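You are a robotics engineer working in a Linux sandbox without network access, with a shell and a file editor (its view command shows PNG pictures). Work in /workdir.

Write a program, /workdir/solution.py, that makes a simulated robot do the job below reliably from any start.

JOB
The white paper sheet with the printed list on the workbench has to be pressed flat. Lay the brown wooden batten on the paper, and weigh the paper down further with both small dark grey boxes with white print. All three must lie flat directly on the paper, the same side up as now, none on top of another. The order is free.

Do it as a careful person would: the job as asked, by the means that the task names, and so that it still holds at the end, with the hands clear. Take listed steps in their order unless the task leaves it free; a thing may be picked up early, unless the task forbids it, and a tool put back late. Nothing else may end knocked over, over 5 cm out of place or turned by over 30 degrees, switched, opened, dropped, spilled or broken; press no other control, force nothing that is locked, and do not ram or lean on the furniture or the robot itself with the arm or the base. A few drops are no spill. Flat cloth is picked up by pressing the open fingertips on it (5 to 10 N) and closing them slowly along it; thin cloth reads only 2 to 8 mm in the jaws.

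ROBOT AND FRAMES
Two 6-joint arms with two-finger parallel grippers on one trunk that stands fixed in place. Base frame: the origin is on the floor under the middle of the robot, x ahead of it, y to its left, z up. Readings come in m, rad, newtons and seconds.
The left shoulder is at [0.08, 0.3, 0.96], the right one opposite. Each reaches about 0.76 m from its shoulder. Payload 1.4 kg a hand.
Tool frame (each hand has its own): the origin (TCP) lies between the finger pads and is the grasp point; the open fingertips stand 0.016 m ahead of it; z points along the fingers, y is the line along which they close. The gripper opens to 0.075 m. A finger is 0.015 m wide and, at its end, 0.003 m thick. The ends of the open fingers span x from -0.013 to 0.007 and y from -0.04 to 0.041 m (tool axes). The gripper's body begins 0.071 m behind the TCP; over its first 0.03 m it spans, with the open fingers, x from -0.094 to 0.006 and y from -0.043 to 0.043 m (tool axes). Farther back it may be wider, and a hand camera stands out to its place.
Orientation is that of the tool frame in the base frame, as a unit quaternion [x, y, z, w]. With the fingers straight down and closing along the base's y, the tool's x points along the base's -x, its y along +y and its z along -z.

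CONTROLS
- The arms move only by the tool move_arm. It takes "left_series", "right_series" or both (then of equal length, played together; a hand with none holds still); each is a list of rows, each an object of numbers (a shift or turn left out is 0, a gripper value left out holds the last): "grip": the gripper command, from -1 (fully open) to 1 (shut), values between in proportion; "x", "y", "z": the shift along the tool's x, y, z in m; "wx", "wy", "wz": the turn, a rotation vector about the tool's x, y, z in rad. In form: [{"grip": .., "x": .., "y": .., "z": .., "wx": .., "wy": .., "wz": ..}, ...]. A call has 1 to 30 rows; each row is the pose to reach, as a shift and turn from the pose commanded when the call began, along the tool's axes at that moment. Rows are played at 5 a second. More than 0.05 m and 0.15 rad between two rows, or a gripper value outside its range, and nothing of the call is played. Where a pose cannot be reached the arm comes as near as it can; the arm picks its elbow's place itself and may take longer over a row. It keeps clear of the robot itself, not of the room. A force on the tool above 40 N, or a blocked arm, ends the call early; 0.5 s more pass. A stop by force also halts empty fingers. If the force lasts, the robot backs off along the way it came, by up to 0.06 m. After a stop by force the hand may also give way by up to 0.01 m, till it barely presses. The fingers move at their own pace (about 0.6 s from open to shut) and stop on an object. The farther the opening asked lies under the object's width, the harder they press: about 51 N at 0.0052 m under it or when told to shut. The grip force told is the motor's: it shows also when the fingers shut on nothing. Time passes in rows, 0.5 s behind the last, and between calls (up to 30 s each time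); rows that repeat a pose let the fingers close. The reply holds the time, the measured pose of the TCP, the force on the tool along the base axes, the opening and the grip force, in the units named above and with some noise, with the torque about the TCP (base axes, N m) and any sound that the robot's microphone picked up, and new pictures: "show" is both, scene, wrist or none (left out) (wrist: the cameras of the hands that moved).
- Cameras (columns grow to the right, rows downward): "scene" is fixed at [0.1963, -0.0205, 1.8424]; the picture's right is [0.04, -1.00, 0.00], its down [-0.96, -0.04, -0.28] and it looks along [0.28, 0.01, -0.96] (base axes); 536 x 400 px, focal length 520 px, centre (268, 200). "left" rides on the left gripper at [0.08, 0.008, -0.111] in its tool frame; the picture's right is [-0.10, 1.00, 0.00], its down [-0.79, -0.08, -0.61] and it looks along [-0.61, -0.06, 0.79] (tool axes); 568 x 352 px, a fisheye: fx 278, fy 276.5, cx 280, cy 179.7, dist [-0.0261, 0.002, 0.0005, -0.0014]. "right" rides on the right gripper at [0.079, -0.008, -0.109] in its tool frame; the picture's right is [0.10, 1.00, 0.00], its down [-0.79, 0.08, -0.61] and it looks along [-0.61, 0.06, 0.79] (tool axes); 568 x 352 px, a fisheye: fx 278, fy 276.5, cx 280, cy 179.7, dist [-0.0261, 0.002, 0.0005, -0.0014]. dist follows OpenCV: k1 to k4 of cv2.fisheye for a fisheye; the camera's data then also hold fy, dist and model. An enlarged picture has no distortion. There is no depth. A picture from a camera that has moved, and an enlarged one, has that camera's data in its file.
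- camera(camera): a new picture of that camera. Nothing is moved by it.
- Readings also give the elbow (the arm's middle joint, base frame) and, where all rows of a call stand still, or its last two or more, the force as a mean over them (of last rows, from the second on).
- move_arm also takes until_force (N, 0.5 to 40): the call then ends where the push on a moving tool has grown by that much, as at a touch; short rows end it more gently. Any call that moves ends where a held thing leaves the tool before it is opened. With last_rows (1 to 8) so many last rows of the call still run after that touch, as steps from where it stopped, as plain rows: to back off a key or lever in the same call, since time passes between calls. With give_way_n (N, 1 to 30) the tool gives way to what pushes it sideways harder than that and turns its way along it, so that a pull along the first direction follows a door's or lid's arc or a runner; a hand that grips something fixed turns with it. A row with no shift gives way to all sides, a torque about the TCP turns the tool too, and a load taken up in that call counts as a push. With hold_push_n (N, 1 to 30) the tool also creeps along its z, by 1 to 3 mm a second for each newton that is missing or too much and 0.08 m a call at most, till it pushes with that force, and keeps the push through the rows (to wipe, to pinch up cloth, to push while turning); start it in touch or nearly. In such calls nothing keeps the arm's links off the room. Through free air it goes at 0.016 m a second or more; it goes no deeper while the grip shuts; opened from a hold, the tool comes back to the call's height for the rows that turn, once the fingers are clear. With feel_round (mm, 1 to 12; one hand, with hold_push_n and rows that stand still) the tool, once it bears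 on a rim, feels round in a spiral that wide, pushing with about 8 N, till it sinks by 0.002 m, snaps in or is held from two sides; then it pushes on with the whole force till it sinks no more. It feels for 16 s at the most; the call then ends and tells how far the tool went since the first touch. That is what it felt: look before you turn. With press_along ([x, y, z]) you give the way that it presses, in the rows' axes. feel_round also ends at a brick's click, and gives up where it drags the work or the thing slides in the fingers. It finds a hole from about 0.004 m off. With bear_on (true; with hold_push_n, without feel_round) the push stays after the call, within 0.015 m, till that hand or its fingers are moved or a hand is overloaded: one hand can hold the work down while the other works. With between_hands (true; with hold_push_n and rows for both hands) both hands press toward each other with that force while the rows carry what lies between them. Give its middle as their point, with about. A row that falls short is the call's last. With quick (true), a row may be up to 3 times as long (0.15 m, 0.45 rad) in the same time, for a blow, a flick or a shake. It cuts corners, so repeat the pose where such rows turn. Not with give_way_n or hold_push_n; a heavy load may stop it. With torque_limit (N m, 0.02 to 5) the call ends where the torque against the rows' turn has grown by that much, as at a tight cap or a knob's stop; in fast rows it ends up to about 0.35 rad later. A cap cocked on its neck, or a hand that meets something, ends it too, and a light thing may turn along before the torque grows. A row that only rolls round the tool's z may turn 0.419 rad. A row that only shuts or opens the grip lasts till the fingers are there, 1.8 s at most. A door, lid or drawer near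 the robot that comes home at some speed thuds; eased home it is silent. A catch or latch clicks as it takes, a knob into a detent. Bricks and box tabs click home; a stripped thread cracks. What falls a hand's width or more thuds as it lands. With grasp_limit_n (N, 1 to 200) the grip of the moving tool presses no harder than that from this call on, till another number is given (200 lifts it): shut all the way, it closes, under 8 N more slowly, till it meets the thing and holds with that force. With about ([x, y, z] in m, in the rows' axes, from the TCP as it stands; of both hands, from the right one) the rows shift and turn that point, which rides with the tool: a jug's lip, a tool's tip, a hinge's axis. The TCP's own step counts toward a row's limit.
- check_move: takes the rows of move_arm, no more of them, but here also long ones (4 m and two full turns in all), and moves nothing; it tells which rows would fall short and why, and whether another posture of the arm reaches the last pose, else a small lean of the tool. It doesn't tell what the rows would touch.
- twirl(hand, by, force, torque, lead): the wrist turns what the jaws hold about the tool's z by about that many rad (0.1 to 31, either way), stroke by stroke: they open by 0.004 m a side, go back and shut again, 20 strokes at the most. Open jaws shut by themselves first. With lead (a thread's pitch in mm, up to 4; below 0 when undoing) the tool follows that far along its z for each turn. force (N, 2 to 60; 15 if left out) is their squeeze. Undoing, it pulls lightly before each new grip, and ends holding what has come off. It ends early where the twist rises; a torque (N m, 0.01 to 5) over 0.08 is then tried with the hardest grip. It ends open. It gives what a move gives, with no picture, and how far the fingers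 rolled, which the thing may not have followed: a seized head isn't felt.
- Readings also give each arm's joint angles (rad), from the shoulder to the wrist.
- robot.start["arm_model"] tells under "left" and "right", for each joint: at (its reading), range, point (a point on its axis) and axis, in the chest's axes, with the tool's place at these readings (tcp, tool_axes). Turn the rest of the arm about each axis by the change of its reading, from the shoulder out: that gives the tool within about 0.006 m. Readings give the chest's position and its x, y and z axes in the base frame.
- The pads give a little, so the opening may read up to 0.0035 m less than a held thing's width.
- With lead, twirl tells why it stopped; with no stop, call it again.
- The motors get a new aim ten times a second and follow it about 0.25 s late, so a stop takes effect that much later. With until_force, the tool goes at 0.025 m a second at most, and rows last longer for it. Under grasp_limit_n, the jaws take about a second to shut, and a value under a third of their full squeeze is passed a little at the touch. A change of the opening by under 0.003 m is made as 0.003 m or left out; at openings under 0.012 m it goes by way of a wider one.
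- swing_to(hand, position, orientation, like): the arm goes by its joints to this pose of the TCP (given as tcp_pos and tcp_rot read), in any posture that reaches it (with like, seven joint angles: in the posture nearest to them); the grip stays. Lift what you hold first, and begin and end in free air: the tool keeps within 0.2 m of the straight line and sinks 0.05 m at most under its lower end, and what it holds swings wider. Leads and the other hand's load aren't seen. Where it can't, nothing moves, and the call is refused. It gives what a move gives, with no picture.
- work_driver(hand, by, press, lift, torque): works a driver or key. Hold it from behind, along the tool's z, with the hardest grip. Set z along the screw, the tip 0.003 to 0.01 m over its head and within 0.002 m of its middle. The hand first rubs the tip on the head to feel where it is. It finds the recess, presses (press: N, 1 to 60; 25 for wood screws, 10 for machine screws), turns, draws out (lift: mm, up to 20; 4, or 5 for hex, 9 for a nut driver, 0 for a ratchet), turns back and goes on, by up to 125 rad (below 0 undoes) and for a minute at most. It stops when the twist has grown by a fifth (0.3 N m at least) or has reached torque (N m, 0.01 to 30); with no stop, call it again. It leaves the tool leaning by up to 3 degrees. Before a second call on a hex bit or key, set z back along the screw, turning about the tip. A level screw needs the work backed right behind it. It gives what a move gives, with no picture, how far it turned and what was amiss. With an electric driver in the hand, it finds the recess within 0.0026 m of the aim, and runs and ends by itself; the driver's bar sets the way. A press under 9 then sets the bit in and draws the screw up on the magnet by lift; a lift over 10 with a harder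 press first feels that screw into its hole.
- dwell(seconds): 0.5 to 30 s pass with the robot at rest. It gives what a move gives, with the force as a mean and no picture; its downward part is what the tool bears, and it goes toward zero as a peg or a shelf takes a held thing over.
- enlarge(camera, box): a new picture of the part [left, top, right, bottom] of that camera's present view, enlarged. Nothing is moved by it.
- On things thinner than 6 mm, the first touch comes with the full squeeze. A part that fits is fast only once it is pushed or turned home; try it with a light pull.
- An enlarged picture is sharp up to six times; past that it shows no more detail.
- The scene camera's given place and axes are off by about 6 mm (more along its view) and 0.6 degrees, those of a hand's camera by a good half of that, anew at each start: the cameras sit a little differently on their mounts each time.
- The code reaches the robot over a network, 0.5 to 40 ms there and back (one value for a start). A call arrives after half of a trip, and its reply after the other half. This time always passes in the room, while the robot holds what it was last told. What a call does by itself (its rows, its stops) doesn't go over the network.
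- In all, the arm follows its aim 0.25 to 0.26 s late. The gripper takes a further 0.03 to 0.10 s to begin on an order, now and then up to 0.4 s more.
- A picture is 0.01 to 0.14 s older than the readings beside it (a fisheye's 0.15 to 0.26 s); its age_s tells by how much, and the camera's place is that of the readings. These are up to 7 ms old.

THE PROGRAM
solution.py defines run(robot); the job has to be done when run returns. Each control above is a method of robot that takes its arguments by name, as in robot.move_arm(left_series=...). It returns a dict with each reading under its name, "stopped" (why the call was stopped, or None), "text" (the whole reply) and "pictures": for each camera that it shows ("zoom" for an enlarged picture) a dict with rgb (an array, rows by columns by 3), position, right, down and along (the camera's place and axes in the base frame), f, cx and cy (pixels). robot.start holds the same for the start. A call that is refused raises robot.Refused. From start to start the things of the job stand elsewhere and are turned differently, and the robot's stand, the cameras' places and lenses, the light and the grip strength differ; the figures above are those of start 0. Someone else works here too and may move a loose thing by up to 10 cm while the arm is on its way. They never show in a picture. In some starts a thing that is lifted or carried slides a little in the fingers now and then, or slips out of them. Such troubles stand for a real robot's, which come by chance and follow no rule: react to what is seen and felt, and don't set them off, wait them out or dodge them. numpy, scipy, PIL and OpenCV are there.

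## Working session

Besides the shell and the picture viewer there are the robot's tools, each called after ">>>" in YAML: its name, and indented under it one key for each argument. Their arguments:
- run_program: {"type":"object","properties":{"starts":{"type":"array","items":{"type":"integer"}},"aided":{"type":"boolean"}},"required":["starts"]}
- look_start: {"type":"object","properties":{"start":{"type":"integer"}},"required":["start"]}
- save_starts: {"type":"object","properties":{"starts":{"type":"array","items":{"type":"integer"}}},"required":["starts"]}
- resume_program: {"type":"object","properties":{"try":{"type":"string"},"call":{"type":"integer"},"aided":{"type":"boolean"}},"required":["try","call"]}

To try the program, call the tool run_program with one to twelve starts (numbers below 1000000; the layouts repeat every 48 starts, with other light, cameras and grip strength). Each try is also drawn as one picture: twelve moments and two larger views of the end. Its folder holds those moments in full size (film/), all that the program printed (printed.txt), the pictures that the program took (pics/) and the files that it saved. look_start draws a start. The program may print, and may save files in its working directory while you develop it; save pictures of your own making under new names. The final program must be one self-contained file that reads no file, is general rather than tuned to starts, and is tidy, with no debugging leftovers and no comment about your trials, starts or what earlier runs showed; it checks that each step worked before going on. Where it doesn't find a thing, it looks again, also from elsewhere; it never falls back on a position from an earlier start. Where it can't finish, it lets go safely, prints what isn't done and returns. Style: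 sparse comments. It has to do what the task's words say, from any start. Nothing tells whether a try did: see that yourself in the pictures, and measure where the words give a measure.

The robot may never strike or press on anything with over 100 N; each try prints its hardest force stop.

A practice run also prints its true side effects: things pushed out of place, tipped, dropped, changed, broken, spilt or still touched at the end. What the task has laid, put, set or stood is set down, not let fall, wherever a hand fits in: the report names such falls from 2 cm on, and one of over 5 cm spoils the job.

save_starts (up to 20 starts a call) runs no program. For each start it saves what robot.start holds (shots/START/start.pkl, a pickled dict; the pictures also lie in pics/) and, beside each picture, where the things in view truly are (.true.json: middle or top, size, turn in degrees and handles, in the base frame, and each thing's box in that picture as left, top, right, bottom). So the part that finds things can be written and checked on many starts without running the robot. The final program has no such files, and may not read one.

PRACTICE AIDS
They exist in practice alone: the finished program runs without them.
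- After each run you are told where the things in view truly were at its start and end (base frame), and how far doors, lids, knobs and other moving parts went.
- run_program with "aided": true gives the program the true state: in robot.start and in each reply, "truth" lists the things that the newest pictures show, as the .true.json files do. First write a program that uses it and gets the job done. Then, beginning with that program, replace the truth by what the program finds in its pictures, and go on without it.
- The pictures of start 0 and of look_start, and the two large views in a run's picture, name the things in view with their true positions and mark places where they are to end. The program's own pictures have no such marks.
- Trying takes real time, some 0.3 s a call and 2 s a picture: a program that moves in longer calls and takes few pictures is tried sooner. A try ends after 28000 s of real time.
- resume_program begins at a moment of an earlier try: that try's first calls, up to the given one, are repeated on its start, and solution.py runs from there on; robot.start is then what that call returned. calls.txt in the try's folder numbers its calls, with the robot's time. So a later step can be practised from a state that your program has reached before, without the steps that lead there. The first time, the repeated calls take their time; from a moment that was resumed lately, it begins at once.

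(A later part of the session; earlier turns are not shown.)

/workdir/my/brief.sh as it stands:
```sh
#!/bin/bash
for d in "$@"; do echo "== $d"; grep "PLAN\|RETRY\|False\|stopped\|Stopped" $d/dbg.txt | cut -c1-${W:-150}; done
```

>>> run_program:
  starts: [6,1,2]
  aided: true

```text
start 6: the program ran to its end; ended at 200 s after 87 calls; force stops 0; side effects: none; picture: runs/011_start6/film.png
truly, at the start (base frame, m): rough batten middle [0.676, -0.096, 0.895], turned -126.0 degrees; punch list middle [0.402, 0.02, 0.881], its own corners [[0.276, -0.003, 0.88], [0.396, -0.108, 0.88], [0.528, 0.043, 0.88], [0.407, 0.148, 0.88]], 100% lying open; one-inch brad box middle [0.554, -0.231, 0.897], turned 54.0 degrees; one-inch brad box middle [0.499, 0.179, 0.897], turned -100.0 degrees; battery charger middle [0.7, 0.262, 0.904], turned -45.0 degrees
truly, at the end (base frame, m): rough batten middle [0.44, -0.013, 0.895], turned -131.0 degrees; punch list middle [0.402, 0.02, 0.88], its own corners [[0.276, -0.003, 0.88], [0.397, -0.108, 0.88], [0.528, 0.043, 0.88], [0.407, 0.148, 0.88]], 100% lying open; one-inch brad box middle [0.34, 0.007, 0.897], turned 49.0 degrees; one-inch brad box middle [0.422, 0.086, 0.897], turned -42.0 degrees; battery charger middle [0.7, 0.262, 0.904], turned -45.0 degrees
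truly, parts that move: radio volume knob turns from 0 (shut) to 240 (open) degrees: 0 at the start, 0 to 0 on the way, 0 at the end; radio tuning knob turns from 0 (shut) to 240 (open) degrees: 60 at the start, 60 to 60 on the way, 60 at the end; moisture meter button slides from 0 (shut) to 3 (open) mm: -0 at the start, -0 to -0 on the way, -0 at the end; outlet reset button slides from 0 (shut) to 3 (open) mm: -0 at the start, -0 to -0 on the way, -0 at the end; outlet test button slides from 0 (shut) to 3 (open) mm: -0 at the start, -0 to -0 on the way, -0 at the end; radio aerial turns from 0 (shut) to 90 (open) degrees: -0 at the start, -0 to -0 on the way, -0 at the end
Trying anew: the box is not where it was
The batten and both boxes lie on the paper.

start 1: the program ran to its end; ended at 180 s after 77 calls; force stops 0; side effects: none; picture: runs/011_start1/film.png
truly, at the start (base frame, m): rough batten middle [0.56, -0.151, 0.895], turned 46.0 degrees; punch list middle [0.437, -0.086, 0.881], its own corners [[0.311, -0.109, 0.88], [0.432, -0.214, 0.88], [0.563, -0.063, 0.88], [0.442, 0.042, 0.88]], 100% lying open; one-inch brad box middle [0.675, -0.166, 0.897], turned -6.0 degrees; one-inch brad box middle [0.543, 0.161, 0.897], turned 150.0 degrees; battery charger middle [0.735, 0.156, 0.904], turned -45.0 degrees
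truly, at the end (base frame, m): rough batten middle [0.474, -0.122, 0.895], turned 50.0 degrees; punch list middle [0.437, -0.086, 0.88], its own corners [[0.311, -0.11, 0.88], [0.432, -0.214, 0.88], [0.563, -0.063, 0.88], [0.442, 0.042, 0.88]], 100% lying open; one-inch brad box middle [0.374, -0.113, 0.897], turned -41.0 degrees; one-inch brad box middle [0.455, -0.02, 0.897], turned 139.0 degrees
truly, parts that move: radio volume knob turns from 0 (shut) to 240 (open) degrees: 0 at the start, 0 to 0 on the way, 0 at the end; outlet reset button slides from 0 (shut) to 3 (open) mm: -0 at the start, -0 to -0 on the way, -0 at the end; outlet test button slides from 0 (shut) to 3 (open) mm: -0 at the start, -0 to -0 on the way, -0 at the end; radio tuning knob turns from 0 (shut) to 240 (open) degrees: 60 at the start, 60 to 60 on the way, 60 at the end; radio aerial turns from 0 (shut) to 90 (open) degrees: -0 at the start, -0 to -0 on the way, -0 at the end
The batten and both boxes lie on the paper.

start 2: the program ran to its end; ended at 185 s after 79 calls; force stops 0; side effects: none; picture: runs/011_start2/film.png
truly, at the start (base frame, m): rough batten middle [0.626, -0.013, 0.895], turned -143.0 degrees; punch list middle [0.402, 0.02, 0.881], its own corners [[0.276, -0.003, 0.88], [0.396, -0.108, 0.88], [0.528, 0.043, 0.88], [0.407, 0.148, 0.88]], 100% lying open; one-inch brad box middle [0.665, -0.204, 0.897], turned -127.0 degrees; one-inch brad box middle [0.526, 0.25, 0.897], turned -177.0 degrees; battery charger middle [0.7, 0.262, 0.904], turned -45.0 degrees
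truly, at the end (base frame, m): rough batten middle [0.442, -0.015, 0.895], turned -131.0 degrees; punch list middle [0.402, 0.02, 0.88], its own corners [[0.276, -0.003, 0.88], [0.396, -0.108, 0.88], [0.528, 0.043, 0.88], [0.407, 0.148, 0.88]], 100% lying open; one-inch brad box middle [0.339, 0.004, 0.897], turned -131.0 degrees; one-inch brad box middle [0.404, 0.082, 0.897], turned -131.0 degrees; battery charger middle [0.7, 0.262, 0.904], turned -45.0 degrees
truly, parts that move: radio volume knob turns from 0 (shut) to 240 (open) degrees: 0 at the start, 0 to 0 on the way, 0 at the end; outlet reset button slides from 0 (shut) to 3 (open) mm: -0 at the start, -0 to -0 on the way, -0 at the end; outlet test button slides from 0 (shut) to 3 (open) mm: -0 at the start, -0 to -0 on the way, -0 at the end; radio tuning knob turns from 0 (shut) to 240 (open) degrees: 60 at the start, 60 to 60 on the way, 60 at the end; radio aerial turns from 0 (shut) to 90 (open) degrees: -0 at the start, -0 to -0 on the way, -0 at the end; moisture meter button slides from 0 (shut) to 3 (open) mm: -0 at the start, -0 to -0 on the way, -0 at the end; laser measure button slides from 0 (shut) to 3 (open) mm: -0 at the start, -0 to -0 on the way, -0 at the end
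The batten and both boxes lie on the paper.
```

```bash
cd /workdir; my/brief.sh runs/011_*; grep -h "at grasp\|down\|carry height\|in hand\|   fit" runs/011_start1/dbg.txt runs/011_start2/dbg.txt | cut -c1-100 | awk '{printf "%s |", $0; if (NR%3==0) print ""}' | sed 's/  */ /g'
```

```text
== runs/011_start1
PLAN CARRY off [0. 0.] box 0 left tilt 25 from [543.64 166.69] 151 to [458.09 -18.3 ] 139 call 15
PLAN CARRY off [0. 0.] batten 2 right tilt 33 from [ 563.95 -146.7 ] 46 to [ 478.95 -115.76] 50 call 35
PLAN CARRY off [0. 0.] box 1 right tilt 50 from [ 680.04 -160.08] 175 to [ 379.3  -111.21] 140 call 55
   look v19 False err [ 1.15  6.29 -0.4 ] [-0.95  0.14  0.94] change [0. 0. 0.] [-0. -0.  0.] [0. 0. 0.] [0. 0. 0.]
== runs/011_start2
PLAN CARRY off [0. 0.] box 0 left tilt 15 from [517.54 249.59] 5 to [398.91  81.33] 50 call 15
PLAN CARRY off [-30.   0.] batten 2 right tilt 45 from [620.85 -10.77] 38 to [435.92 -15.17] 50 call 36
PLAN CARRY off [-10.   0.] box 0 right tilt 50 from [ 660.66 -199.28] 54 to [334.97   4.49] 50 call 57
== runs/011_start6
PLAN CARRY off [0. 0.] box 1 right tilt 25 from [ 547.03 -229.82] 54 to [399.91  82.6 ] 49 call 15
RETRY the box is not where it was
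PLAN CARRY off [0. 0.] box 1 right tilt 15 from [ 495.16 -154.94] 55 to [334.16   6.93] 49 call 23
PLAN CARRY off [0. 0.] box 0 left tilt 15 from [492.97 177.58] 80 to [415.53  83.67] 139 call 44
PLAN CARRY off [-30.   0.] batten 2 right tilt 50 from [670.16 -96.97] 54 to [435.13 -14.27] 49 call 65
 fit box 0.78 0.56 | fit box 0.76 0.8 | fit batten 0.73 0.97 |
 fit paper 0.77 0.98 | at grasp [1.36 0.07 0.73] z -1.234617205065125 | in hand [ 0.46 -0.26 0.67] [-0.05 -0.33 -0.02] [41.] [62.] |
 carry height 25.0 | in hand [ 0.06 0.29 -0.38] [0.04 0.33 0.1 ] [60.] [62.] | in hand [ 0.03 0.03 -0.04] [-0.06 0. 0.02] [57.] [62.] |
 down [-0.6 -0.14 -3.74] | fit box 0.77 0.94 | fit box 0.76 0.8 |
 fit batten 0.73 0.97 | fit paper 0.05 0.98 | at grasp [ 0.06 -0.48 0.01] z -0.038447797607088496 |
 in hand [ 0.69 -0.1 1.04] [0.08 0.16 0.23] [59.27] [59.27] | carry height 25.0 | in hand [0.17 0.13 0.03] [-0.03 0.05 -0.09] [59.55] [59.55] |
 in hand [-1.15 -0.09 0.66] [ 0.06 -0.17 0.06] [58.47] [58.47] | down [ 1.21 -0.13 -1.7 ] | fit box 0.78 0.94 |
 fit box 0.76 0.83 | fit batten 0.84 0.97 | fit paper 0.05 0.96 |
 at grasp [-0.64 0.42 -0.02] z 0.49858352636966696 | in hand [-0.73 0.09 -0.81] [ 0.13 -0.48 -0.1 ] [45.] [53.] | carry height 55.00000000000003 |
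 in hand [ 0.13 -0.16 -0.6 ] [ 0.03 0.27 -0.03] [47.] [53.] | in hand [-0.07 0.08 0.34] [0.06 0.04 0.08] [49.] [53.] | down [-0.69 0.17 -2.32] |
 fit box 0.78 0.94 | fit box 0.77 0.95 | fit batten 0.84 0.97 |
 fit paper 0.05 0.97 | fit box 0.73 0.69 | fit box 0.66 0.56 |
 fit batten 0.87 0.97 | fit paper 0.72 0.98 | at grasp [-0.93 0.27 0.03] z 0.21642109426134315 |
 in hand [-0.08 -0.39 0.15] [-0.11 -1.43 -0.22] [57.] [67.] | carry height 25.0 | in hand [-0.04 0.29 -0.41] [-0.05 0.74 0.15] [63.] [66.] |
 in hand [ 0.12 -0.01 -0.05] [-0.08 -0.05 0.03] [67.] [67.] | down [-0.42 1.4 -3.89] | fit box 0.67 0.56 |
 fit box 0.59 0.93 | fit batten 0.86 0.96 | fit paper 0.05 0.97 |
 at grasp [-1.16 -0.26 -0.12] z 0.907133621305678 | in hand [-5.31 -0.2 -0.56] [ 0.2 -0.89 -0.16] [51.11] [59.11] | carry height 25.0 |
 in hand [-0.29 0. 0.32] [ 0.01 0.1 -0.08] [47.76] [59.04] | in hand [-0.05 0.02 -0.32] [-0.08 -0.09 0.15] [47.54] [58.07] | down [ 1.46 0.22 -1.09] |
 fit box 0.67 0.56 | fit box 0.58 0.92 | fit batten 0.93 0.88 |
 fit paper 0.05 0.96 | at grasp [ 0.92 -1.14 0.63] z -1.1113429133181585 | in hand [ 0.14 0.2 -0.43] [ 0.15 0.51 -0.09] [25.] [40.] |
 carry height 55.00000000000003 | in hand [-1.42 0.2 -0.48] [ 0.05 -1.97 0.01] [48.66] [48.66] | in hand [-0.07 0.02 -0.01] [ 0.03 -0.05 -0.01] [48.66] [48.66] |
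 down [-0.43 0.26 -1.95] | fit box 0.6 0.92 | fit box 0.55 0.81 |
 fit batten 0.93 0.79 | fit paper 0.05 0.96 |
```

View /workdir/runs/011_start1/film.png

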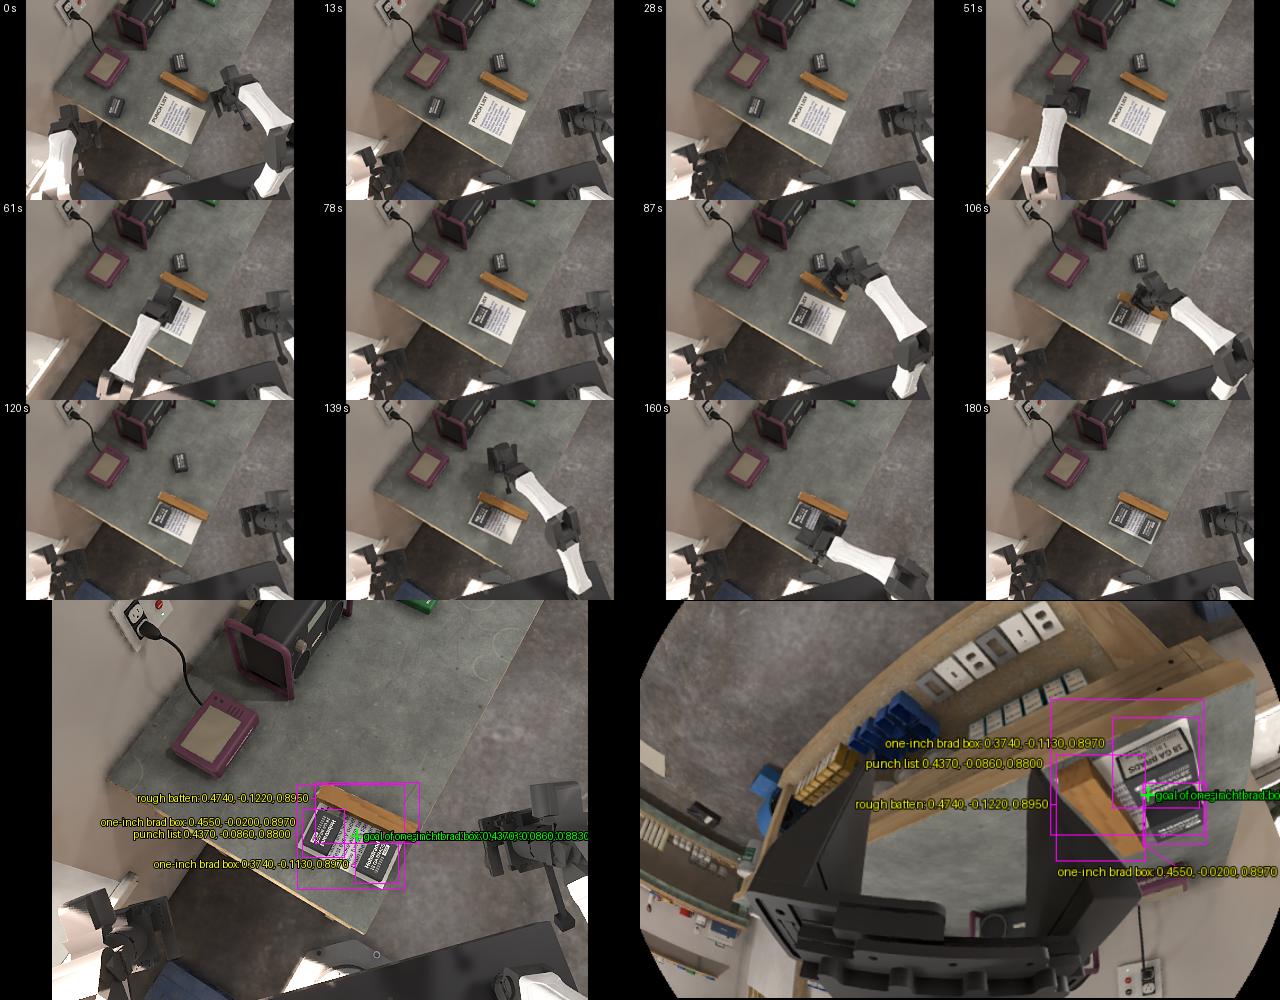

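>>> run_program:
  starts: [0,3,4,5,7,8,9,10]
  aided: true

```text
start 0: the program ran to its end; ended at 377 s after 153 calls; force stops 0; side effects: none; picture: runs/012_start0/film.png
truly, at the start (base frame, m): rough batten middle [0.559, -0.149, 0.895], turned -141.0 degrees; punch list middle [0.437, -0.086, 0.881], its own corners [[0.311, -0.109, 0.88], [0.432, -0.214, 0.88], [0.563, -0.063, 0.88], [0.442, 0.042, 0.88]], 100% lying open; one-inch brad box middle [0.626, -0.228, 0.897], turned 98.0 degrees; one-inch brad box middle [0.569, 0.043, 0.897], turned 76.0 degrees; battery charger middle [0.735, 0.156, 0.904], turned -45.0 degrees
truly, at the end (base frame, m): rough batten middle [0.397, -0.053, 0.895], turned -131.0 degrees; punch list middle [0.437, -0.086, 0.88], its own corners [[0.311, -0.109, 0.88], [0.432, -0.214, 0.88], [0.563, -0.063, 0.88], [0.442, 0.042, 0.88]], 100% lying open; one-inch brad box middle [0.436, -0.148, 0.897], turned -131.0 degrees; one-inch brad box middle [0.499, -0.074, 0.897], turned 50.0 degrees
truly, parts that move: radio volume knob turns from 0 (shut) to 240 (open) degrees: 0 at the start, 0 to 0 on the way, 0 at the end; radio tuning knob turns from 0 (shut) to 240 (open) degrees: 60 at the start, 60 to 60 on the way, 60 at the end; outlet reset button slides from 0 (shut) to 3 (open) mm: -0 at the start, -0 to -0 on the way, -0 at the end; outlet test button slides from 0 (shut) to 3 (open) mm: -0 at the start, -0 to -0 on the way, -0 at the end
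Trying anew: stopped in row 10 (right hand): the held thing left the tool; the commanded pose is now the measured one
Trying anew: the box is not where it was
Trying anew: the paper is not where it was
The batten and both boxes lie on the paper.

start 3: the program ran to its end; ended at 1129 s after 419 calls; force stops 2, the hardest at 40 N; side effects: none; picture: runs/012_start3/film.png
truly, at the start (base frame, m): rough batten middle [0.628, -0.076, 0.895], turned -141.0 degrees; punch list middle [0.437, -0.086, 0.881], its own corners [[0.311, -0.109, 0.88], [0.432, -0.214, 0.88], [0.563, -0.063, 0.88], [0.442, 0.042, 0.88]], 100% lying open; one-inch brad box middle [0.707, -0.137, 0.897], turned -43.0 degrees; one-inch brad box middle [0.571, 0.052, 0.897], turned 47.0 degrees; battery charger middle [0.735, 0.156, 0.904], turned -45.0 degrees
truly, at the end (base frame, m): rough batten middle [0.475, -0.121, 0.895], turned -131.0 degrees; punch list middle [0.437, -0.086, 0.88], its own corners [[0.311, -0.109, 0.88], [0.432, -0.214, 0.88], [0.563, -0.063, 0.88], [0.442, 0.042, 0.88]], 100% lying open; one-inch brad box middle [0.709, -0.137, 0.897], turned -43.0 degrees; one-inch brad box middle [0.441, -0.026, 0.897], turned 49.0 degrees
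truly, parts that move: radio volume knob turns from 0 (shut) to 240 (open) degrees: 0 at the start, 0 to 0 on the way, 0 at the end; radio tuning knob turns from 0 (shut) to 240 (open) degrees: 60 at the start, 60 to 60 on the way, 60 at the end; radio aerial turns from 0 (shut) to 90 (open) degrees: -0 at the start, -0 to -0 on the way, -0 at the end; outlet reset button slides from 0 (shut) to 3 (open) mm: -0 at the start, -0 to -0 on the way, -0 at the end; moisture meter button slides from 0 (shut) to 3 (open) mm: -0 at the start, -0 to -0 on the way, -0 at the end
Trying anew: stopped in row 9 (right hand): the force on the tool passed its limit at 40 N (the readings are from after the stop); the commanded pose is now the measured one
Trying anew: stopped in row 9 (right hand): the force on the tool passed its limit at 40 N (the readings are from after the stop); the commanded pose is now the measured one
Not done: a box does not lie on the paper.

start 4: the program ran to its end; ended at 208 s after 92 calls; force stops 0; side effects: none; picture: runs/012_start4/film.png
truly, at the start (base frame, m): rough batten middle [0.549, -0.161, 0.895], turned 30.0 degrees; punch list middle [0.402, -0.051, 0.881], its own corners [[0.276, -0.074, 0.88], [0.396, -0.179, 0.88], [0.528, -0.028, 0.88], [0.407, 0.077, 0.88]], 100% lying open; one-inch brad box middle [0.668, -0.305, 0.897], turned 126.0 degrees; one-inch brad box middle [0.58, 0.042, 0.897], turned 8.0 degrees; battery charger middle [0.7, 0.191, 0.904], turned -45.0 degrees; battery charger cord middle [0.803, 0.217, 1.001]
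truly, at the end (base frame, m): rough batten middle [0.437, -0.087, 0.895], turned 50.0 degrees; punch list middle [0.402, -0.051, 0.88], its own corners [[0.276, -0.074, 0.88], [0.396, -0.179, 0.88], [0.528, -0.028, 0.88], [0.407, 0.077, 0.88]], 100% lying open; one-inch brad box middle [0.341, -0.064, 0.897], turned -132.0 degrees; one-inch brad box middle [0.416, 0.014, 0.897], turned -41.0 degrees; battery charger middle [0.7, 0.191, 0.904], turned -45.0 degrees
truly, parts that move: radio volume knob turns from 0 (shut) to 240 (open) degrees: 0 at the start, 0 to 0 on the way, 0 at the end; radio tuning knob turns from 0 (shut) to 240 (open) degrees: 60 at the start, 60 to 60 on the way, 60 at the end; radio aerial turns from 0 (shut) to 90 (open) degrees: -0 at the start, -0 to -0 on the way, -0 at the end; moisture meter button slides from 0 (shut) to 3 (open) mm: -0 at the start, -0 to -0 on the way, -0 at the end; outlet test button slides from 0 (shut) to 3 (open) mm: -0 at the start, -0 to -0 on the way, -0 at the end
The batten and both boxes lie on the paper.

start 5: the program ran to its end; ended at 484 s after 186 calls; force stops 0; side effects: none; picture: runs/012_start5/film.png
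truly, at the start (base frame, m): rough batten middle [0.639, -0.06, 0.895], turned -65.0 degrees; punch list middle [0.402, 0.02, 0.881], its own corners [[0.276, -0.003, 0.88], [0.396, -0.108, 0.88], [0.528, 0.043, 0.88], [0.407, 0.148, 0.88]], 100% lying open; one-inch brad box middle [0.63, -0.23, 0.897], turned -20.0 degrees; one-inch brad box middle [0.541, 0.207, 0.897], turned 92.0 degrees; battery charger middle [0.7, 0.262, 0.904], turned -45.0 degrees
truly, at the end (base frame, m): rough batten middle [0.478, -0.219, 0.899], turned -37.0 degrees; punch list middle [0.402, 0.02, 0.88], its own corners [[0.276, -0.003, 0.88], [0.397, -0.108, 0.88], [0.528, 0.043, 0.88], [0.407, 0.148, 0.88]], 100% lying open; one-inch brad box middle [0.461, 0.028, 0.897], turned 49.0 degrees; one-inch brad box middle [0.382, -0.048, 0.897], turned 140.0 degrees; battery charger middle [0.7, 0.262, 0.904], turned -45.0 degrees
truly, parts that move: radio volume knob turns from 0 (shut) to 240 (open) degrees: 0 at the start, 0 to 0 on the way, 0 at the end; radio tuning knob turns from 0 (shut) to 240 (open) degrees: 60 at the start, 60 to 60 on the way, 60 at the end; radio aerial turns from 0 (shut) to 90 (open) degrees: -0 at the start, -0 to -0 on the way, -0 at the end; outlet reset button slides from 0 (shut) to 3 (open) mm: -0 at the start, -0 to -0 on the way, -0 at the end; outlet test button slides from 0 (shut) to 3 (open) mm: -0 at the start, -0 to -0 on the way, -0 at the end
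Trying anew: the batten is not where it was
Trying anew: the fingers missed the batten
Trying anew: the fingers missed the batten
Trying anew: the fingers missed the batten
Trying anew: the batten is not where it was
Trying anew: the fingers missed the batten
Trying anew: the fingers missed the batten
Trying anew: the fingers missed the batten
Not done: a batten does not lie on the paper.

start 7: the program ran to its end; ended at 2510 s after 841 calls; force stops 2, the hardest at 40 N; side effects: brad box tipped; picture: runs/012_start7/film.png
truly, at the start (base frame, m): rough batten middle [0.542, 0.023, 0.895], turned -133.0 degrees; punch list middle [0.402, 0.091, 0.881], its own corners [[0.276, 0.067, 0.88], [0.396, -0.037, 0.88], [0.528, 0.114, 0.88], [0.407, 0.218, 0.88]], 100% lying open; one-inch brad box middle [0.679, -0.17, 0.897], turned 104.0 degrees; one-inch brad box middle [0.626, 0.211, 0.897], turned -91.0 degrees; battery charger middle [0.7, 0.332, 0.904], turned -45.0 degrees
truly, at the end (base frame, m): rough batten middle [0.44, 0.055, 0.895], turned -130.0 degrees; punch list middle [0.402, 0.091, 0.88], its own corners [[0.276, 0.068, 0.88], [0.396, -0.037, 0.88], [0.528, 0.114, 0.88], [0.407, 0.219, 0.88]], 100% lying open; one-inch brad box middle [0.699, -0.21, 0.897], turned 130.0 degrees; one-inch brad box middle [0.583, 0.179, 0.909], turned -80.0 degrees; battery charger middle [0.7, 0.332, 0.904], turned -45.0 degrees
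truly, parts that move: radio volume knob turns from 0 (shut) to 240 (open) degrees: 0 at the start, 0 to 0 on the way, 0 at the end; radio tuning knob turns from 0 (shut) to 240 (open) degrees: 60 at the start, 60 to 60 on the way, 60 at the end; radio aerial turns from 0 (shut) to 90 (open) degrees: -0 at the start, -0 to -0 on the way, -0 at the end; outlet reset button slides from 0 (shut) to 3 (open) mm: -0 at the start, -0 to -0 on the way, -0 at the end; outlet test button slides from 0 (shut) to 3 (open) mm: -0 at the start, -0 to -0 on the way, -0 at the end; moisture meter button slides from 0 (shut) to 3 (open) mm: -0 at the start, -0 to -0 on the way, -0 at the end; laser measure button slides from 0 (shut) to 3 (open) mm: -0 at the start, -0 to -0 on the way, -0 at the end
Trying anew: stopped in row 6 (right hand): the held thing left the tool; the commanded pose is now the measured one
Trying anew: the batten is not where it was
Trying anew: stopped in row 11 (right hand): the force on the tool passed its limit at 40 N (the readings are from after the stop); the commanded pose is now the measured one
Trying anew: stopped in row 10 (right hand): the force on the tool passed its limit at 40 N (the readings are from after the stop); the commanded pose is now the measured one
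Not done: a box does not lie on the paper; a box was not found.

start 8: the program ran to its end; ended at 672 s after 226 calls; force stops 0; side effects: brad box tipped; picture: runs/012_start8/film.png
truly, at the start (base frame, m): rough batten middle [0.614, -0.023, 0.895], turned -125.0 degrees; punch list middle [0.402, 0.02, 0.881], its own corners [[0.276, -0.003, 0.88], [0.396, -0.108, 0.88], [0.528, 0.043, 0.88], [0.407, 0.148, 0.88]], 100% lying open; one-inch brad box middle [0.636, -0.231, 0.897], turned 80.0 degrees; one-inch brad box middle [0.507, 0.265, 0.897], turned -124.0 degrees; battery charger middle [0.7, 0.262, 0.904], turned -45.0 degrees
truly, at the end (base frame, m): rough batten middle [0.363, 0.054, 0.895], turned -131.0 degrees; punch list middle [0.402, 0.02, 0.88], its own corners [[0.276, -0.003, 0.88], [0.397, -0.108, 0.88], [0.528, 0.043, 0.88], [0.407, 0.148, 0.88]], 100% lying open; one-inch brad box middle [0.588, -0.219, 0.909], turned 78.0 degrees; one-inch brad box middle [0.461, 0.049, 0.897], turned 139.0 degrees; battery charger middle [0.7, 0.262, 0.904], turned -45.0 degrees
truly, parts that move: radio volume knob turns from 0 (shut) to 240 (open) degrees: 0 at the start, 0 to 0 on the way, 0 at the end; outlet reset button slides from 0 (shut) to 3 (open) mm: -0 at the start, -0 to -0 on the way, -0 at the end; outlet test button slides from 0 (shut) to 3 (open) mm: -0 at the start, -0 to -0 on the way, -0 at the end; radio tuning knob turns from 0 (shut) to 240 (open) degrees: 60 at the start, 60 to 60 on the way, 60 at the end; moisture meter button slides from 0 (shut) to 3 (open) mm: -0 at the start, -0 to -0 on the way, -0 at the end; radio aerial turns from 0 (shut) to 90 (open) degrees: -0 at the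 start, -0 to -0 on the way, -0 at the end
Not done: a box was not found.

start 9: the program ran to its end; ended at 366 s after 150 calls; force stops 0; side effects: none; picture: runs/012_start9/film.png
truly, at the start (base frame, m): rough batten middle [0.607, -0.11, 0.895], turned 53.0 degrees; punch list middle [0.402, -0.051, 0.881], its own corners [[0.276, -0.074, 0.88], [0.396, -0.179, 0.88], [0.528, -0.028, 0.88], [0.407, 0.077, 0.88]], 100% lying open; one-inch brad box middle [0.692, -0.268, 0.897], turned -153.0 degrees; one-inch brad box middle [0.593, 0.117, 0.897], turned 23.0 degrees; battery charger middle [0.7, 0.191, 0.904], turned -45.0 degrees; battery charger cord middle [0.803, 0.217, 1.001]
truly, at the end (base frame, m): rough batten middle [0.442, -0.082, 0.895], turned 50.0 degrees; punch list middle [0.403, -0.051, 0.88], its own corners [[0.277, -0.075, 0.88], [0.399, -0.179, 0.88], [0.529, -0.028, 0.88], [0.408, 0.077, 0.88]], 100% lying open; one-inch brad box middle [0.344, -0.066, 0.897], turned -131.0 degrees; one-inch brad box middle [0.422, 0.013, 0.897], turned -41.0 degrees; battery charger middle [0.7, 0.191, 0.904], turned -45.0 degrees
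truly, parts that move: radio volume knob turns from 0 (shut) to 240 (open) degrees: 0 at the start, 0 to 0 on the way, 0 at the end; radio tuning knob turns from 0 (shut) to 240 (open) degrees: 60 at the start, 60 to 60 on the way, 60 at the end; radio aerial turns from 0 (shut) to 90 (open) degrees: -0 at the start, -0 to -0 on the way, -0 at the end; moisture meter button slides from 0 (shut) to 3 (open) mm: -0 at the start, -0 to -0 on the way, -0 at the end; outlet reset button slides from 0 (shut) to 3 (open) mm: -0 at the start, -0 to -0 on the way, -0 at the end; laser measure button slides from 0 (shut) to 3 (open) mm: -0 at the start, -0 to -0 on the way, -0 at the end; outlet test button slides from 0 (shut) to 3 (open) mm: -0 at the start, -0 to -0 on the way, -0 at the end
Trying anew: the box is not where it was
The batten and both boxes lie on the paper.

start 10: the program ran to its end; ended at 1112 s after 419 calls; force stops 2, the hardest at 40 N; side effects: none; picture: runs/012_start10/film.png
truly, at the start (base frame, m): rough batten middle [0.497, -0.124, 0.895], turned -148.0 degrees; punch list middle [0.402, 0.02, 0.881], its own corners [[0.276, -0.003, 0.88], [0.396, -0.108, 0.88], [0.528, 0.043, 0.88], [0.407, 0.148, 0.88]], 100% lying open; one-inch brad box middle [0.685, -0.148, 0.897], turned -84.0 degrees; one-inch brad box middle [0.596, 0.156, 0.897], turned -16.0 degrees; battery charger middle [0.7, 0.262, 0.904], turned -45.0 degrees
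truly, at the end (base frame, m): rough batten middle [0.365, 0.057, 0.895], turned -131.0 degrees; punch list middle [0.402, 0.02, 0.88], its own corners [[0.276, -0.003, 0.88], [0.396, -0.108, 0.88], [0.528, 0.043, 0.88], [0.407, 0.148, 0.88]], 100% lying open; one-inch brad box middle [0.687, -0.148, 0.897], turned -83.0 degrees; one-inch brad box middle [0.465, 0.048, 0.897], turned -42.0 degrees; battery charger middle [0.7, 0.262, 0.904], turned -45.0 degrees
truly, parts that move: radio volume knob turns from 0 (shut) to 240 (open) degrees: 0 at the start, 0 to 0 on the way, 0 at the end; radio tuning knob turns from 0 (shut) to 240 (open) degrees: 60 at the start, 60 to 60 on the way, 60 at the end; outlet reset button slides from 0 (shut) to 3 (open) mm: -0 at the start, -0 to -0 on the way, -0 at the end; outlet test button slides from 0 (shut) to 3 (open) mm: -0 at the start, -0 to -0 on the way, -0 at the end; radio aerial turns from 0 (shut) to 90 (open) degrees: -0 at the start, -0 to -0 on the way, -0 at the end; laser measure button slides from 0 (shut) to 3 (open) mm: -0 at the start, -0 to -0 on the way, -0 at the end; moisture meter button slides from 0 (shut) to 3 (open) mm: -0 at the start, -0 to -0 on the way, -0 at the end
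Trying anew: stopped in row 11 (right hand): the force on the tool passed its limit at 40 N (the readings are from after the stop); the commanded pose is now the measured one
Trying anew: stopped in row 10 (right hand): the force on the tool passed its limit at 40 N (the readings are from after the stop); the commanded pose is now the measured one
Not done: a box does not lie on the paper.
```

```bash
cd /workdir; ls runs/012_start0 | grep -v "^v"; my/brief.sh runs/012_*
```

```text
calls.txt
dbg.txt
film
film.png
log.pkl
pics
printed.txt
solution.py
== runs/012_start0
PLAN CARRY off [0. 0.] batten 2 right tilt 33 from [ 556.21 -153.07] 39 to [394.88 -56.34] 49 call 15
PLAN PUSH at [ 40. -18.] box 0 left tilt 43 from [566.28  39.47] 77 to [561.27   6.97] 56 call 35
PLAN CARRY off [0. 0.] box 0 right tilt 45 from [557.02  14.96] 61 to [496.22 -77.43] 49 call 48
stopped in row 10 (right hand): the held thing left the tool; the commanded pose is now the measured one
RETRY stopped in row 10 (right hand): the held thing left the tool; the commanded pose is now the measured one
PLAN CARRY off [0. 0.] box 0 right tilt 39 from [532.57 -15.18] 56 to [496.19 -77.54] 49 call 63
PLAN PUSH at [40. 18.] box 0 right tilt 36 from [ 623.52 -231.24] 98 to [ 631.13 -281.23] 131 call 83
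   look v25 False err [-10.19  -2.52   6.22] [ 0.62 -1.12  0.34] change [0. 0. 0.] [0. 0. 0.] [ 6. 42.  0.  0.] [84. 46.  0.  0.]
RETRY the box is not where it was
PLAN PUSH at [40. 18.] box 0 right tilt 36 from [ 593.97 -287.98] 98 to [ 601.32 -338.01] 130 call 93
PLAN CARRY off [0. 0.] box 0 right tilt 50 from [ 613.68 -335.25] 120 to [ 414.97 -154.04] 139 call 106
   look v32 False err [-9.21  0.74  3.2 ] [ 0.82 -0.91  0.83] change [0. 0. 0.] [ 0.  0. -0.] [0. 0. 0.] [0. 0. 0.]
RETRY the paper is not where it was
PLAN CARRY off [0. 0.] box 0 right tilt 50 from [ 612.61 -333.27] 120 to [ 430.48 -152.96] -131 call 131
   look v37 False err [-8.55  1.64  3.41] [ 0.77 -0.97  0.86] change [0. 0. 0.] [ 0.  0. -0.] [0. 0. 0.] [0. 0. 0.]
== runs/012_start10
PLAN CARRY off [0. 0.] batten 2 right tilt 15 from [ 507.12 -127.16] 32 to [371.17  49.31] 49 call 15
PLAN CARRY off [0. 0.] box 0 left tilt 33 from [606.75 157.62] 165 to [470.85  44.21] 139 call 35
PLAN DRAG at [-18.   0.] box 0 right tilt 54 from [ 696.91 -152.69] 96 to [ 599.1  -163.25] 91 call 55
PLAN DRAG at [-18.   0.] box 0 right tilt 54 from [ 696.96 -152.64] 96 to [ 599.15 -163.15] 91 call 69
PLAN DRAG at [-18.   0.] box 0 right tilt 54 from [ 696.97 -152.67] 96 to [ 599.17 -163.23] 91 call 83
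PLAN DRAG at [-18.   0.] box 0 right tilt 54 from [ 697.04 -152.56] 96 to [ 599.23 -163.07] 91 call 97
PLAN DRAG at [-18.   0.] box 0 right tilt 54 from [ 697.09 -152.61] 96 to [ 599.27 -163.03] 91 call 111
PLAN DRAG at [-18.   0.] box 0 right tilt 54 from [ 697.08 -152.6 ] 96 to [ 599.27 -163.17] 91 call 125
PLAN DRAG at [-18.   0.] box 0 right tilt 54 from [ 697.09 -152.65] 96 to [ 599.28 -163.15] 91 call 139
PLAN DRAG at [-18.   0.] box 0 right tilt 54 from [ 697.21 -152.56] 96 to [ 599.41 -163.12] 91 call 153
PLAN DRAG at [-18.   0.] box 0 right tilt 54 from [ 697.23 -152.54] 96 to [ 599.43 -163.13] 91 call 167
PLAN DRAG at [-18.   0.] box 0 right tilt 54 from [ 697.24 -152.58] 96 to [ 599.45 -163.18] 91 call 181
stopped in row 11 (right hand): the force on the tool passed its limit at 40 N (the readings are from after the stop); the commanded pose is now the m
RETRY stopped in row 11 (right hand): the force on the tool passed its limit at 40 N (the readings are from after the stop); the commanded pose is now
PLAN DRAG at [-18.   0.] box 0 right tilt 54 from [ 697.17 -152.51] 96 to [ 599.39 -163.24] 91 call 195
PLAN DRAG at [-18.   0.] box 0 right tilt 54 from [ 697.25 -152.48] 96 to [ 599.46 -163.23] 91 call 209
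PLAN DRAG at [-18.   0.] box 0 right tilt 54 from [ 697.41 -152.5 ] 96 to [ 599.62 -163.23] 91 call 223
PLAN DRAG at [-18.   0.] box 0 right tilt 54 from [ 697.61 -152.54] 96 to [ 599.85 -163.5 ] 91 call 237
PLAN DRAG at [-18.   0.] box 0 right tilt 54 from [ 697.58 -152.47] 96 to [ 599.81 -163.43] 91 call 251
PLAN DRAG at [-18.   0.] box 0 right tilt 54 from [ 697.6  -152.53] 96 to [ 599.83 -163.42] 91 call 265
PLAN DRAG at [-18.   0.] box 0 right tilt 54 from [ 697.66 -152.46] 96 to [ 599.89 -163.31] 91 call 279
PLAN DRAG at [-18.   0.] box 0 right tilt 54 from [ 697.68 -152.49] 96 to [ 599.91 -163.34] 91 call 293
PLAN DRAG at [-18.   0.] box 0 right tilt 54 from [ 697.82 -152.48] 96 to [ 600.05 -163.35] 91 call 307
PLAN DRAG at [-18.   0.] box 0 right tilt 54 from [ 697.85 -152.46] 96 to [ 600.08 -163.33] 91 call 321
PLAN DRAG at [-18.   0.] box 0 right tilt 54 from [ 697.84 -152.44] 96 to [ 600.07 -163.28] 91 call 335
stopped in row 10 (right hand): the force on the tool passed its limit at 40 N (the readings are from after the stop); the commanded pose is now the m
RETRY stopped in row 10 (right hand): the force on the tool passed its limit at 40 N (the readings are from after the stop); the commanded pose is now
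PLAN DRAG at [-18.   0.] box 0 right tilt 54 from [ 698.15 -152.45] 96 to [ 600.4  -163.49] 91 call 349
PLAN DRAG at [-18.   0.] box 0 right tilt 54 from [ 698.16 -152.42] 96 to [ 600.41 -163.45] 91 call 363
PLAN DRAG at [-18.   0.] box 0 right tilt 54 from [ 698.14 -152.42] 96 to [ 600.39 -163.46] 91 call 377
PLAN DRAG at [-18.   0.] box 0 right tilt 54 from [ 698.25 -152.43] 96 to [ 600.51 -163.53] 91 call 391
PLAN DRAG at [-18.   0.] box 0 right tilt 54 from [ 698.27 -152.42] 96 to [ 600.53 -163.56] 91 call 405
== runs/012_start3
PLAN CARRY off [-30.   0.] batten 2 right tilt 39 from [632.18 -70.74] 39 to [ 477.96 -113.81] 49 call 15
PLAN CARRY off [0. 0.] box 0 right tilt 50 from [575.12  59.09] 47 to [443.62 -16.44] 49 call 35
PLAN DRAG at [18.  0.] box 0 right tilt 54 from [ 713.02 -129.5 ] 138 to [ 646.7  -202.16] 143 call 55
PLAN DRAG at [18.  0.] box 0 right tilt 54 from [ 713.24 -129.3 ] 138 to [ 646.91 -201.94] 143 call 69
PLAN DRAG at [18.  0.] box 0 right tilt 54 from [ 713.17 -129.37] 138 to [ 646.74 -201.92] 143 call 83
PLAN DRAG at [18.  0.] box 0 right tilt 54 from [ 713.18 -129.43] 138 to [ 646.76 -201.99] 143 call 97
PLAN DRAG at [18.  0.] box 0 right tilt 54 from [ 713.3  -129.39] 138 to [ 646.9  -201.98] 143 call 111
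PLAN DRAG at [18.  0.] box 0 right tilt 54 from [ 713.43 -129.44] 138 to [ 647.19 -202.18] 143 call 125
PLAN DRAG at [18.  0.] box 0 right tilt 54 from [ 713.45 -129.42] 138 to [ 647.15 -202.09] 143 call 139
PLAN DRAG at [18.  0.] box 0 right tilt 54 from [ 713.44 -129.55] 138 to [ 647.15 -202.23] 143 call 153
PLAN DRAG at [18.  0.] box 0 right tilt 54 from [ 713.55 -129.61] 138 to [ 647.29 -202.32] 143 call 167
PLAN DRAG at [18.  0.] box 0 right tilt 54 from [ 713.53 -129.62] 138 to [ 647.33 -202.39] 143 call 181
PLAN DRAG at [18.  0.] box 0 right tilt 54 from [ 713.33 -129.89] 138 to [ 647.02 -202.55] 143 call 195
PLAN DRAG at [18.  0.] box 0 right tilt 54 from [ 713.51 -129.8 ] 138 to [ 647.28 -202.53] 143 call 209
PLAN DRAG at [18.  0.] box 0 right tilt 54 from [ 713.86 -129.48] 138 to [ 647.6  -202.19] 143 call 223
PLAN DRAG at [18.  0.] box 0 right tilt 54 from [ 712.45 -131.14] 137 to [ 645.89 -203.58] 143 call 237
stopped in row 9 (right hand): the force on the tool passed its limit at 40 N (the readings are from after the stop); the commanded pose is now the me
RETRY stopped in row 9 (right hand): the force on the tool passed its limit at 40 N (the readings are from after the stop); the commanded pose is now 
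PLAN DRAG at [18.  0.] box 0 right tilt 54 from [ 712.6  -130.88] 137 to [ 645.92 -203.2 ] 143 call 251
PLAN DRAG at [18.  0.] box 0 right tilt 54 from [ 712.9  -130.75] 137 to [ 646.32 -203.17] 143 call 265
PLAN DRAG at [18.  0.] box 0 right tilt 54 from [ 712.07 -131.66] 137 to [ 645.43 -204.02] 143 call 279
PLAN DRAG at [18.  0.] box 0 right tilt 54 from [ 711.99 -131.74] 137 to [ 645.26 -204.01] 143 call 293
PLAN DRAG at [18.  0.] box 0 right tilt 54 from [ 712.3  -131.64] 137 to [ 645.56 -203.91] 143 call 307
PLAN DRAG at [18.  0.] box 0 right tilt 54 from [ 712.12 -131.7 ] 137 to [ 645.38 -203.96] 143 call 321
PLAN DRAG at [18.  0.] box 0 right tilt 54 from [ 712.08 -131.75] 137 to [ 645.3  -203.98] 142 call 335
PLAN DRAG at [18.  0.] box 0 right tilt 54 from [ 712.14 -131.71] 137 to [ 645.45 -204.03] 143 call 349
PLAN DRAG at [18.  0.] box 0 right tilt 54 from [ 712.34 -131.66] 137 to [ 645.67 -204.  ] 143 call 363
stopped in row 9 (right hand): the force on the tool passed its limit at 40 N (the readings are from after the stop); the commanded pose is now the me
RETRY stopped in row 9 (right hand): the force on the tool passed its limit at 40 N (the readings are from after the stop); the commanded pose is now 
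PLAN DRAG at [18.  0.] box 0 right tilt 54 from [ 712.48 -131.52] 137 to [ 645.72 -203.76] 142 call 377
PLAN DRAG at [18.  0.] box 0 right tilt 54 from [ 712.46 -131.6 ] 137 to [ 645.68 -203.84] 142 call 391
PLAN DRAG at [18.  0.] box 0 right tilt 54 from [ 712.44 -131.6 ] 137 to [ 645.67 -203.84] 142 call 405
== runs/012_start4
PLAN CARRY off [0. 0.] batten 2 right tilt 25 from [ 536.58 -167.62] 29 to [426.36 -91.12] 49 call 15
PLAN CARRY off [0. 0.] box 0 left tilt 45 from [568.88  36.98] 7 to [407.41   6.62] -41 call 35
PLAN DRAG at [18.  0.] box 0 right tilt 45 from [ 656.87 -315.08] 126 to [ 587.99 -321.42] 129 call 57
PLAN CARRY off [0. 0.] box 1 right tilt 39 from [ 594.89 -316.69] 143 to [326.25 -69.69] -131 call 71
   look v22 False err [-15.88  -9.45  -5.08] [-0.52  2.89  1.62] change [0. 0. 0.] [ 0.  0. -0.] [0. 0. 0.] [0. 0. 0.]
== runs/012_start5
PLAN CARRY off [0. 0.] box 1 right tilt 39 from [ 615.5 -232.7] 160 to [446.74  28.63] -131 call 15
PLAN CARRY off [0. 0.] box 0 left tilt 33 from [524.39 204.05] 93 to [367.76 -48.3 ] 139 call 36
PLAN DRAG at [85.  6.] batten 2 left tilt 45 from [622.53 -62.15] 115 to [563.1   17.35] 119 call 60
   look v18 False err [-15.95   4.94  -8.52] [1.64 2.07 0.02] change [0. 0. 0.] [0. 0. 0.] [29.  0.  0.  2.] [ 32.   0. 113.   2.]
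RETRY the batten is not where it was
PLAN DRAG at [85. -6.] batten 2 right tilt 35 from [ 565.21 -133.9 ] 113 to [ 517.29 -177.08] 138 call 68
PLAN DRAG at [85. -6.] batten 2 right tilt 25 from [ 522.85 -162.66] 119 to [ 504.38 -185.9 ] 130 call 82
PLAN CARRY off [0. 0.] batten 2 right tilt 25 from [ 475.39 -208.52] 147 to [347.54  49.34] -131 call 96
RETRY the fingers missed the batten
PLAN CARRY off [0. 0.] batten 2 right tilt 25 from [ 475.18 -208.85] 144 to [347.53  49.42] -131 call 107
RETRY the fingers missed the batten
PLAN CARRY off [0. 0.] batten 2 right tilt 15 from [ 473.07 -211.99] 146 to [347.26  49.4 ] -130 call 121
RETRY the fingers missed the batten
PLAN CARRY off [0. 0.] batten 2 right tilt 33 from [ 471.09 -216.24] 146 to [347.13  49.39] -130 call 136
   look v37 False err [-17.94   6.81   5.83] [-1.43 -2.19  5.43] change [0. 0. 0.] [0. 0. 0.] [ 0.  0. 57.  2.] [  0.   0. 113.   2.]
RETRY the batten is not where it was
PLAN CARRY off [0. 0.] batten 2 right tilt 15 from [ 470.57 -215.73] 146 to [347.22  49.26] -130 call 144
RETRY the fingers missed the batten
PLAN CARRY off [0. 0.] batten 2 right tilt 33 from [ 469.85 -218.37] 145 to [346.95  49.75] -130 call 158
RETRY the fingers missed the batten
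PLAN CARRY off [0. 0.] batten 2 right tilt 25 from [ 467.51 -221.96] 144 to [346.73  49.87] -130 call 172
RETRY the fingers missed the batten
== runs/012_start7
PLAN CARRY off [0. 0.] batten 2 right tilt 39 from [538.14  37.56] 47 to [436.48  72.19] 49 call 15
stopped in row 6 (right hand): the held thing left the tool; the commanded pose is now the measured one
RETRY stopped in row 6 (right hand): the held thing left the tool; the commanded pose is now the measured one
PLAN CARRY off [0. 0.] batten 2 right tilt 39 from [539.57  36.01] 47 to [357.83 138.33] 49 call 28
RETRY the batten is not where it was
PLAN CARRY off [0. 0.] batten 2 right tilt 33 from [491.36  15.84] 48 to [435.52  71.22] 49 call 36
PLAN PUSH at [40. 18.] box 0 left tilt 36 from [622.35 228.3 ] 90 to [622.56 177.74] 122 call 56
PLAN DRAG at [ 0. 10.] box 0 left tilt 45 from [627.2  200.57] 107 to [529.87 223.02] 105 call 69
PLAN PUSH at [40. 18.] box 0 right tilt 49 from [ 677.05 -154.68] 103 to [ 689.08 -203.78] 136 call 103
PLAN DRAG at [18.  0.] box 0 right tilt 54 from [ 695.71 -194.78] 131 to [ 596.72 -187.71] 135 call 135
PLAN DRAG at [18.  0.] box 0 right tilt 54 from [ 695.78 -194.75] 131 to [ 596.8  -187.62] 135 call 167
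PLAN DRAG at [18.  0.] box 0 right tilt 54 from [ 695.75 -194.77] 131 to [ 596.77 -187.64] 135 call 201
stopped in row 11 (right hand): the force on the tool passed its limit at 40 N (the readings are from after the stop); the commanded pose is now the m
RETRY stopped in row 11 (right hand): the force on the tool passed its limit at 40 N (the readings are from after the stop); the commanded pose is now
PLAN DRAG at [18.  0.] box 0 right tilt 54 from [ 695.81 -194.76] 131 to [ 596.83 -187.66] 135 call 233
PLAN DRAG at [18.  0.] box 0 right tilt 54 from [ 695.86 -194.72] 131 to [ 596.88 -187.59] 135 call 265
PLAN DRAG at [18.  0.] box 0 right tilt 54 from [ 695.89 -194.69] 131 to [ 596.91 -187.62] 135 call 297
stopped in row 10 (right hand): the force on the tool passed its limit at 40 N (the readings are from after the stop); the commanded pose is now the m
RETRY stopped in row 10 (right hand): the force on the tool passed its limit at 40 N (the readings are from after the stop); the commanded pose is now
PLAN DRAG at [18.  0.] box 0 right tilt 54 from [ 695.89 -194.71] 131 to [ 596.92 -187.57] 135 call 329
PLAN DRAG at [18.  0.] box 0 right tilt 54 from [ 696.02 -194.68] 131 to [ 597.03 -187.58] 135 call 361
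PLAN DRAG at [18.  0.] box 0 right tilt 54 from [ 696.04 -194.67] 131 to [ 597.05 -187.6 ] 135 call 393
PLAN DRAG at [18.  0.] box 0 right tilt 54 from [ 696.07 -194.68] 131 to [ 597.08 -187.63] 135 call 425
PLAN DRAG at [18.  0.] box 0 right tilt 54 from [ 696.1  -194.66] 131 to [ 597.12 -187.64] 135 call 457
PLAN DRAG at [18.  0.] box 0 right tilt 54 from [ 696.18 -194.65] 131 to [ 597.2  -187.54] 135 call 489
PLAN DRAG at [18.  0.] box 0 right tilt 54 from [ 696.25 -194.63] 131 to [ 597.26 -187.63] 135 call 521
PLAN DRAG at [18.  0.] box 0 right tilt 54 from [ 696.31 -194.61] 131 to [ 597.33 -187.61] 135 call 553
PLAN DRAG at [18.  0.] box 0 right tilt 54 from [ 696.34 -194.6 ] 131 to [ 597.35 -187.57] 135 call 585
PLAN DRAG at [18.  0.] box 0 right tilt 54 from [ 696.34 -194.59] 131 to [ 597.35 -187.63] 135 call 617
PLAN DRAG at [18.  0.] box 0 right tilt 54 from [ 696.4 -194.6] 131 to [ 597.41 -187.63] 135 call 649
PLAN DRAG at [18.  0.] box 0 right tilt 54 from [ 696.41 -194.58] 131 to [ 597.42 -187.64] 135 call 681
PLAN DRAG at [18.  0.] box 0 right tilt 54 from [ 696.46 -194.56] 131 to [ 597.48 -187.54] 135 call 713
PLAN DRAG at [18.  0.] box 0 right tilt 54 from [ 696.52 -194.55] 131 to [ 597.53 -187.57] 135 call 745
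PLAN DRAG at [18.  0.] box 0 right tilt 54 from [ 697.16 -194.61] 131 to [ 598.19 -187.27] 135 call 777
PLAN DRAG at [18.  0.] box 0 right tilt 54 from [ 697.23 -194.6 ] 131 to [ 598.26 -187.27] 135 call 809
== runs/012_start8
PLAN CARRY off [0. 0.] box 0 left tilt 25 from [508.17 261.23] 59 to [464.69  42.55] -41 call 15
   look v7 False err [-0.12 -5.39 -0.42] [0.14 0.17 1.94] change [0. 0. 0.] [ 0.  0. -0.] [0. 0. 0.] [0. 0. 0.]
PLAN CARRY off [-30.   0.] batten 2 right tilt 50 from [616.44 -28.9 ] 54 to [365.02  48.26] 49 call 36
PLAN DRAG at [-18.   0.] box 0 right tilt 45 from [ 637.57 -236.99] 81 to [ 548.12 -195.86] 75 call 57
== runs/012_start9
PLAN CARRY off [0. 0.] batten 2 right tilt 45 from [ 614.81 -107.38] 52 to [444.82 -80.53] 48 call 15
PLAN CARRY off [0. 0.] box 0 left tilt 45 from [602.17 122.96] 24 to [427.    17.75] -41 call 35
   look v12 False err [4.39 1.76 3.66] [-0.42 -1.76  0.31] change [ 0.  0. -0.] [-0.  0. -0.] [23.  0.  9.  0.] [80.  0. 22.  0.]
RETRY the box is not where it was
PLAN CARRY off [0. 0.] box 1 right tilt 50 from [ 698.63 -268.15] 26 to [411.48  16.7 ] 49 call 45
PLAN DRAG at [-18.   0.] box 0 left tilt 45 from [636.73  70.4 ] 23 to [544.55 107.17] 19 call 66
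PLAN DRAG at [0. 0.] box 0 left tilt 45 from [629.15  73.33] 21 to [574.58 117.16] 21 call 80
PLAN DRAG at [-18.   0.] box 0 left tilt 45 from [623.5  77.8] 22 to [554.36  86.85] 20 call 94
PLAN CARRY off [0. 0.] box 1 right tilt 25 from [413.18  18.82] 49 to [345.28 -57.97] 48 call 108
PLAN CARRY off [-10.   0.] box 0 left tilt 50 from [613.43  78.46] 21 to [428.37  17.21] -41 call 128
   look v37 False err [1.91 3.29 3.21] [-0.76 -1.58  0.43] change [ 0.  0. -0.] [0. 0. 0.] [ 0. 15.  0.] [ 0. 16.  0.]
```

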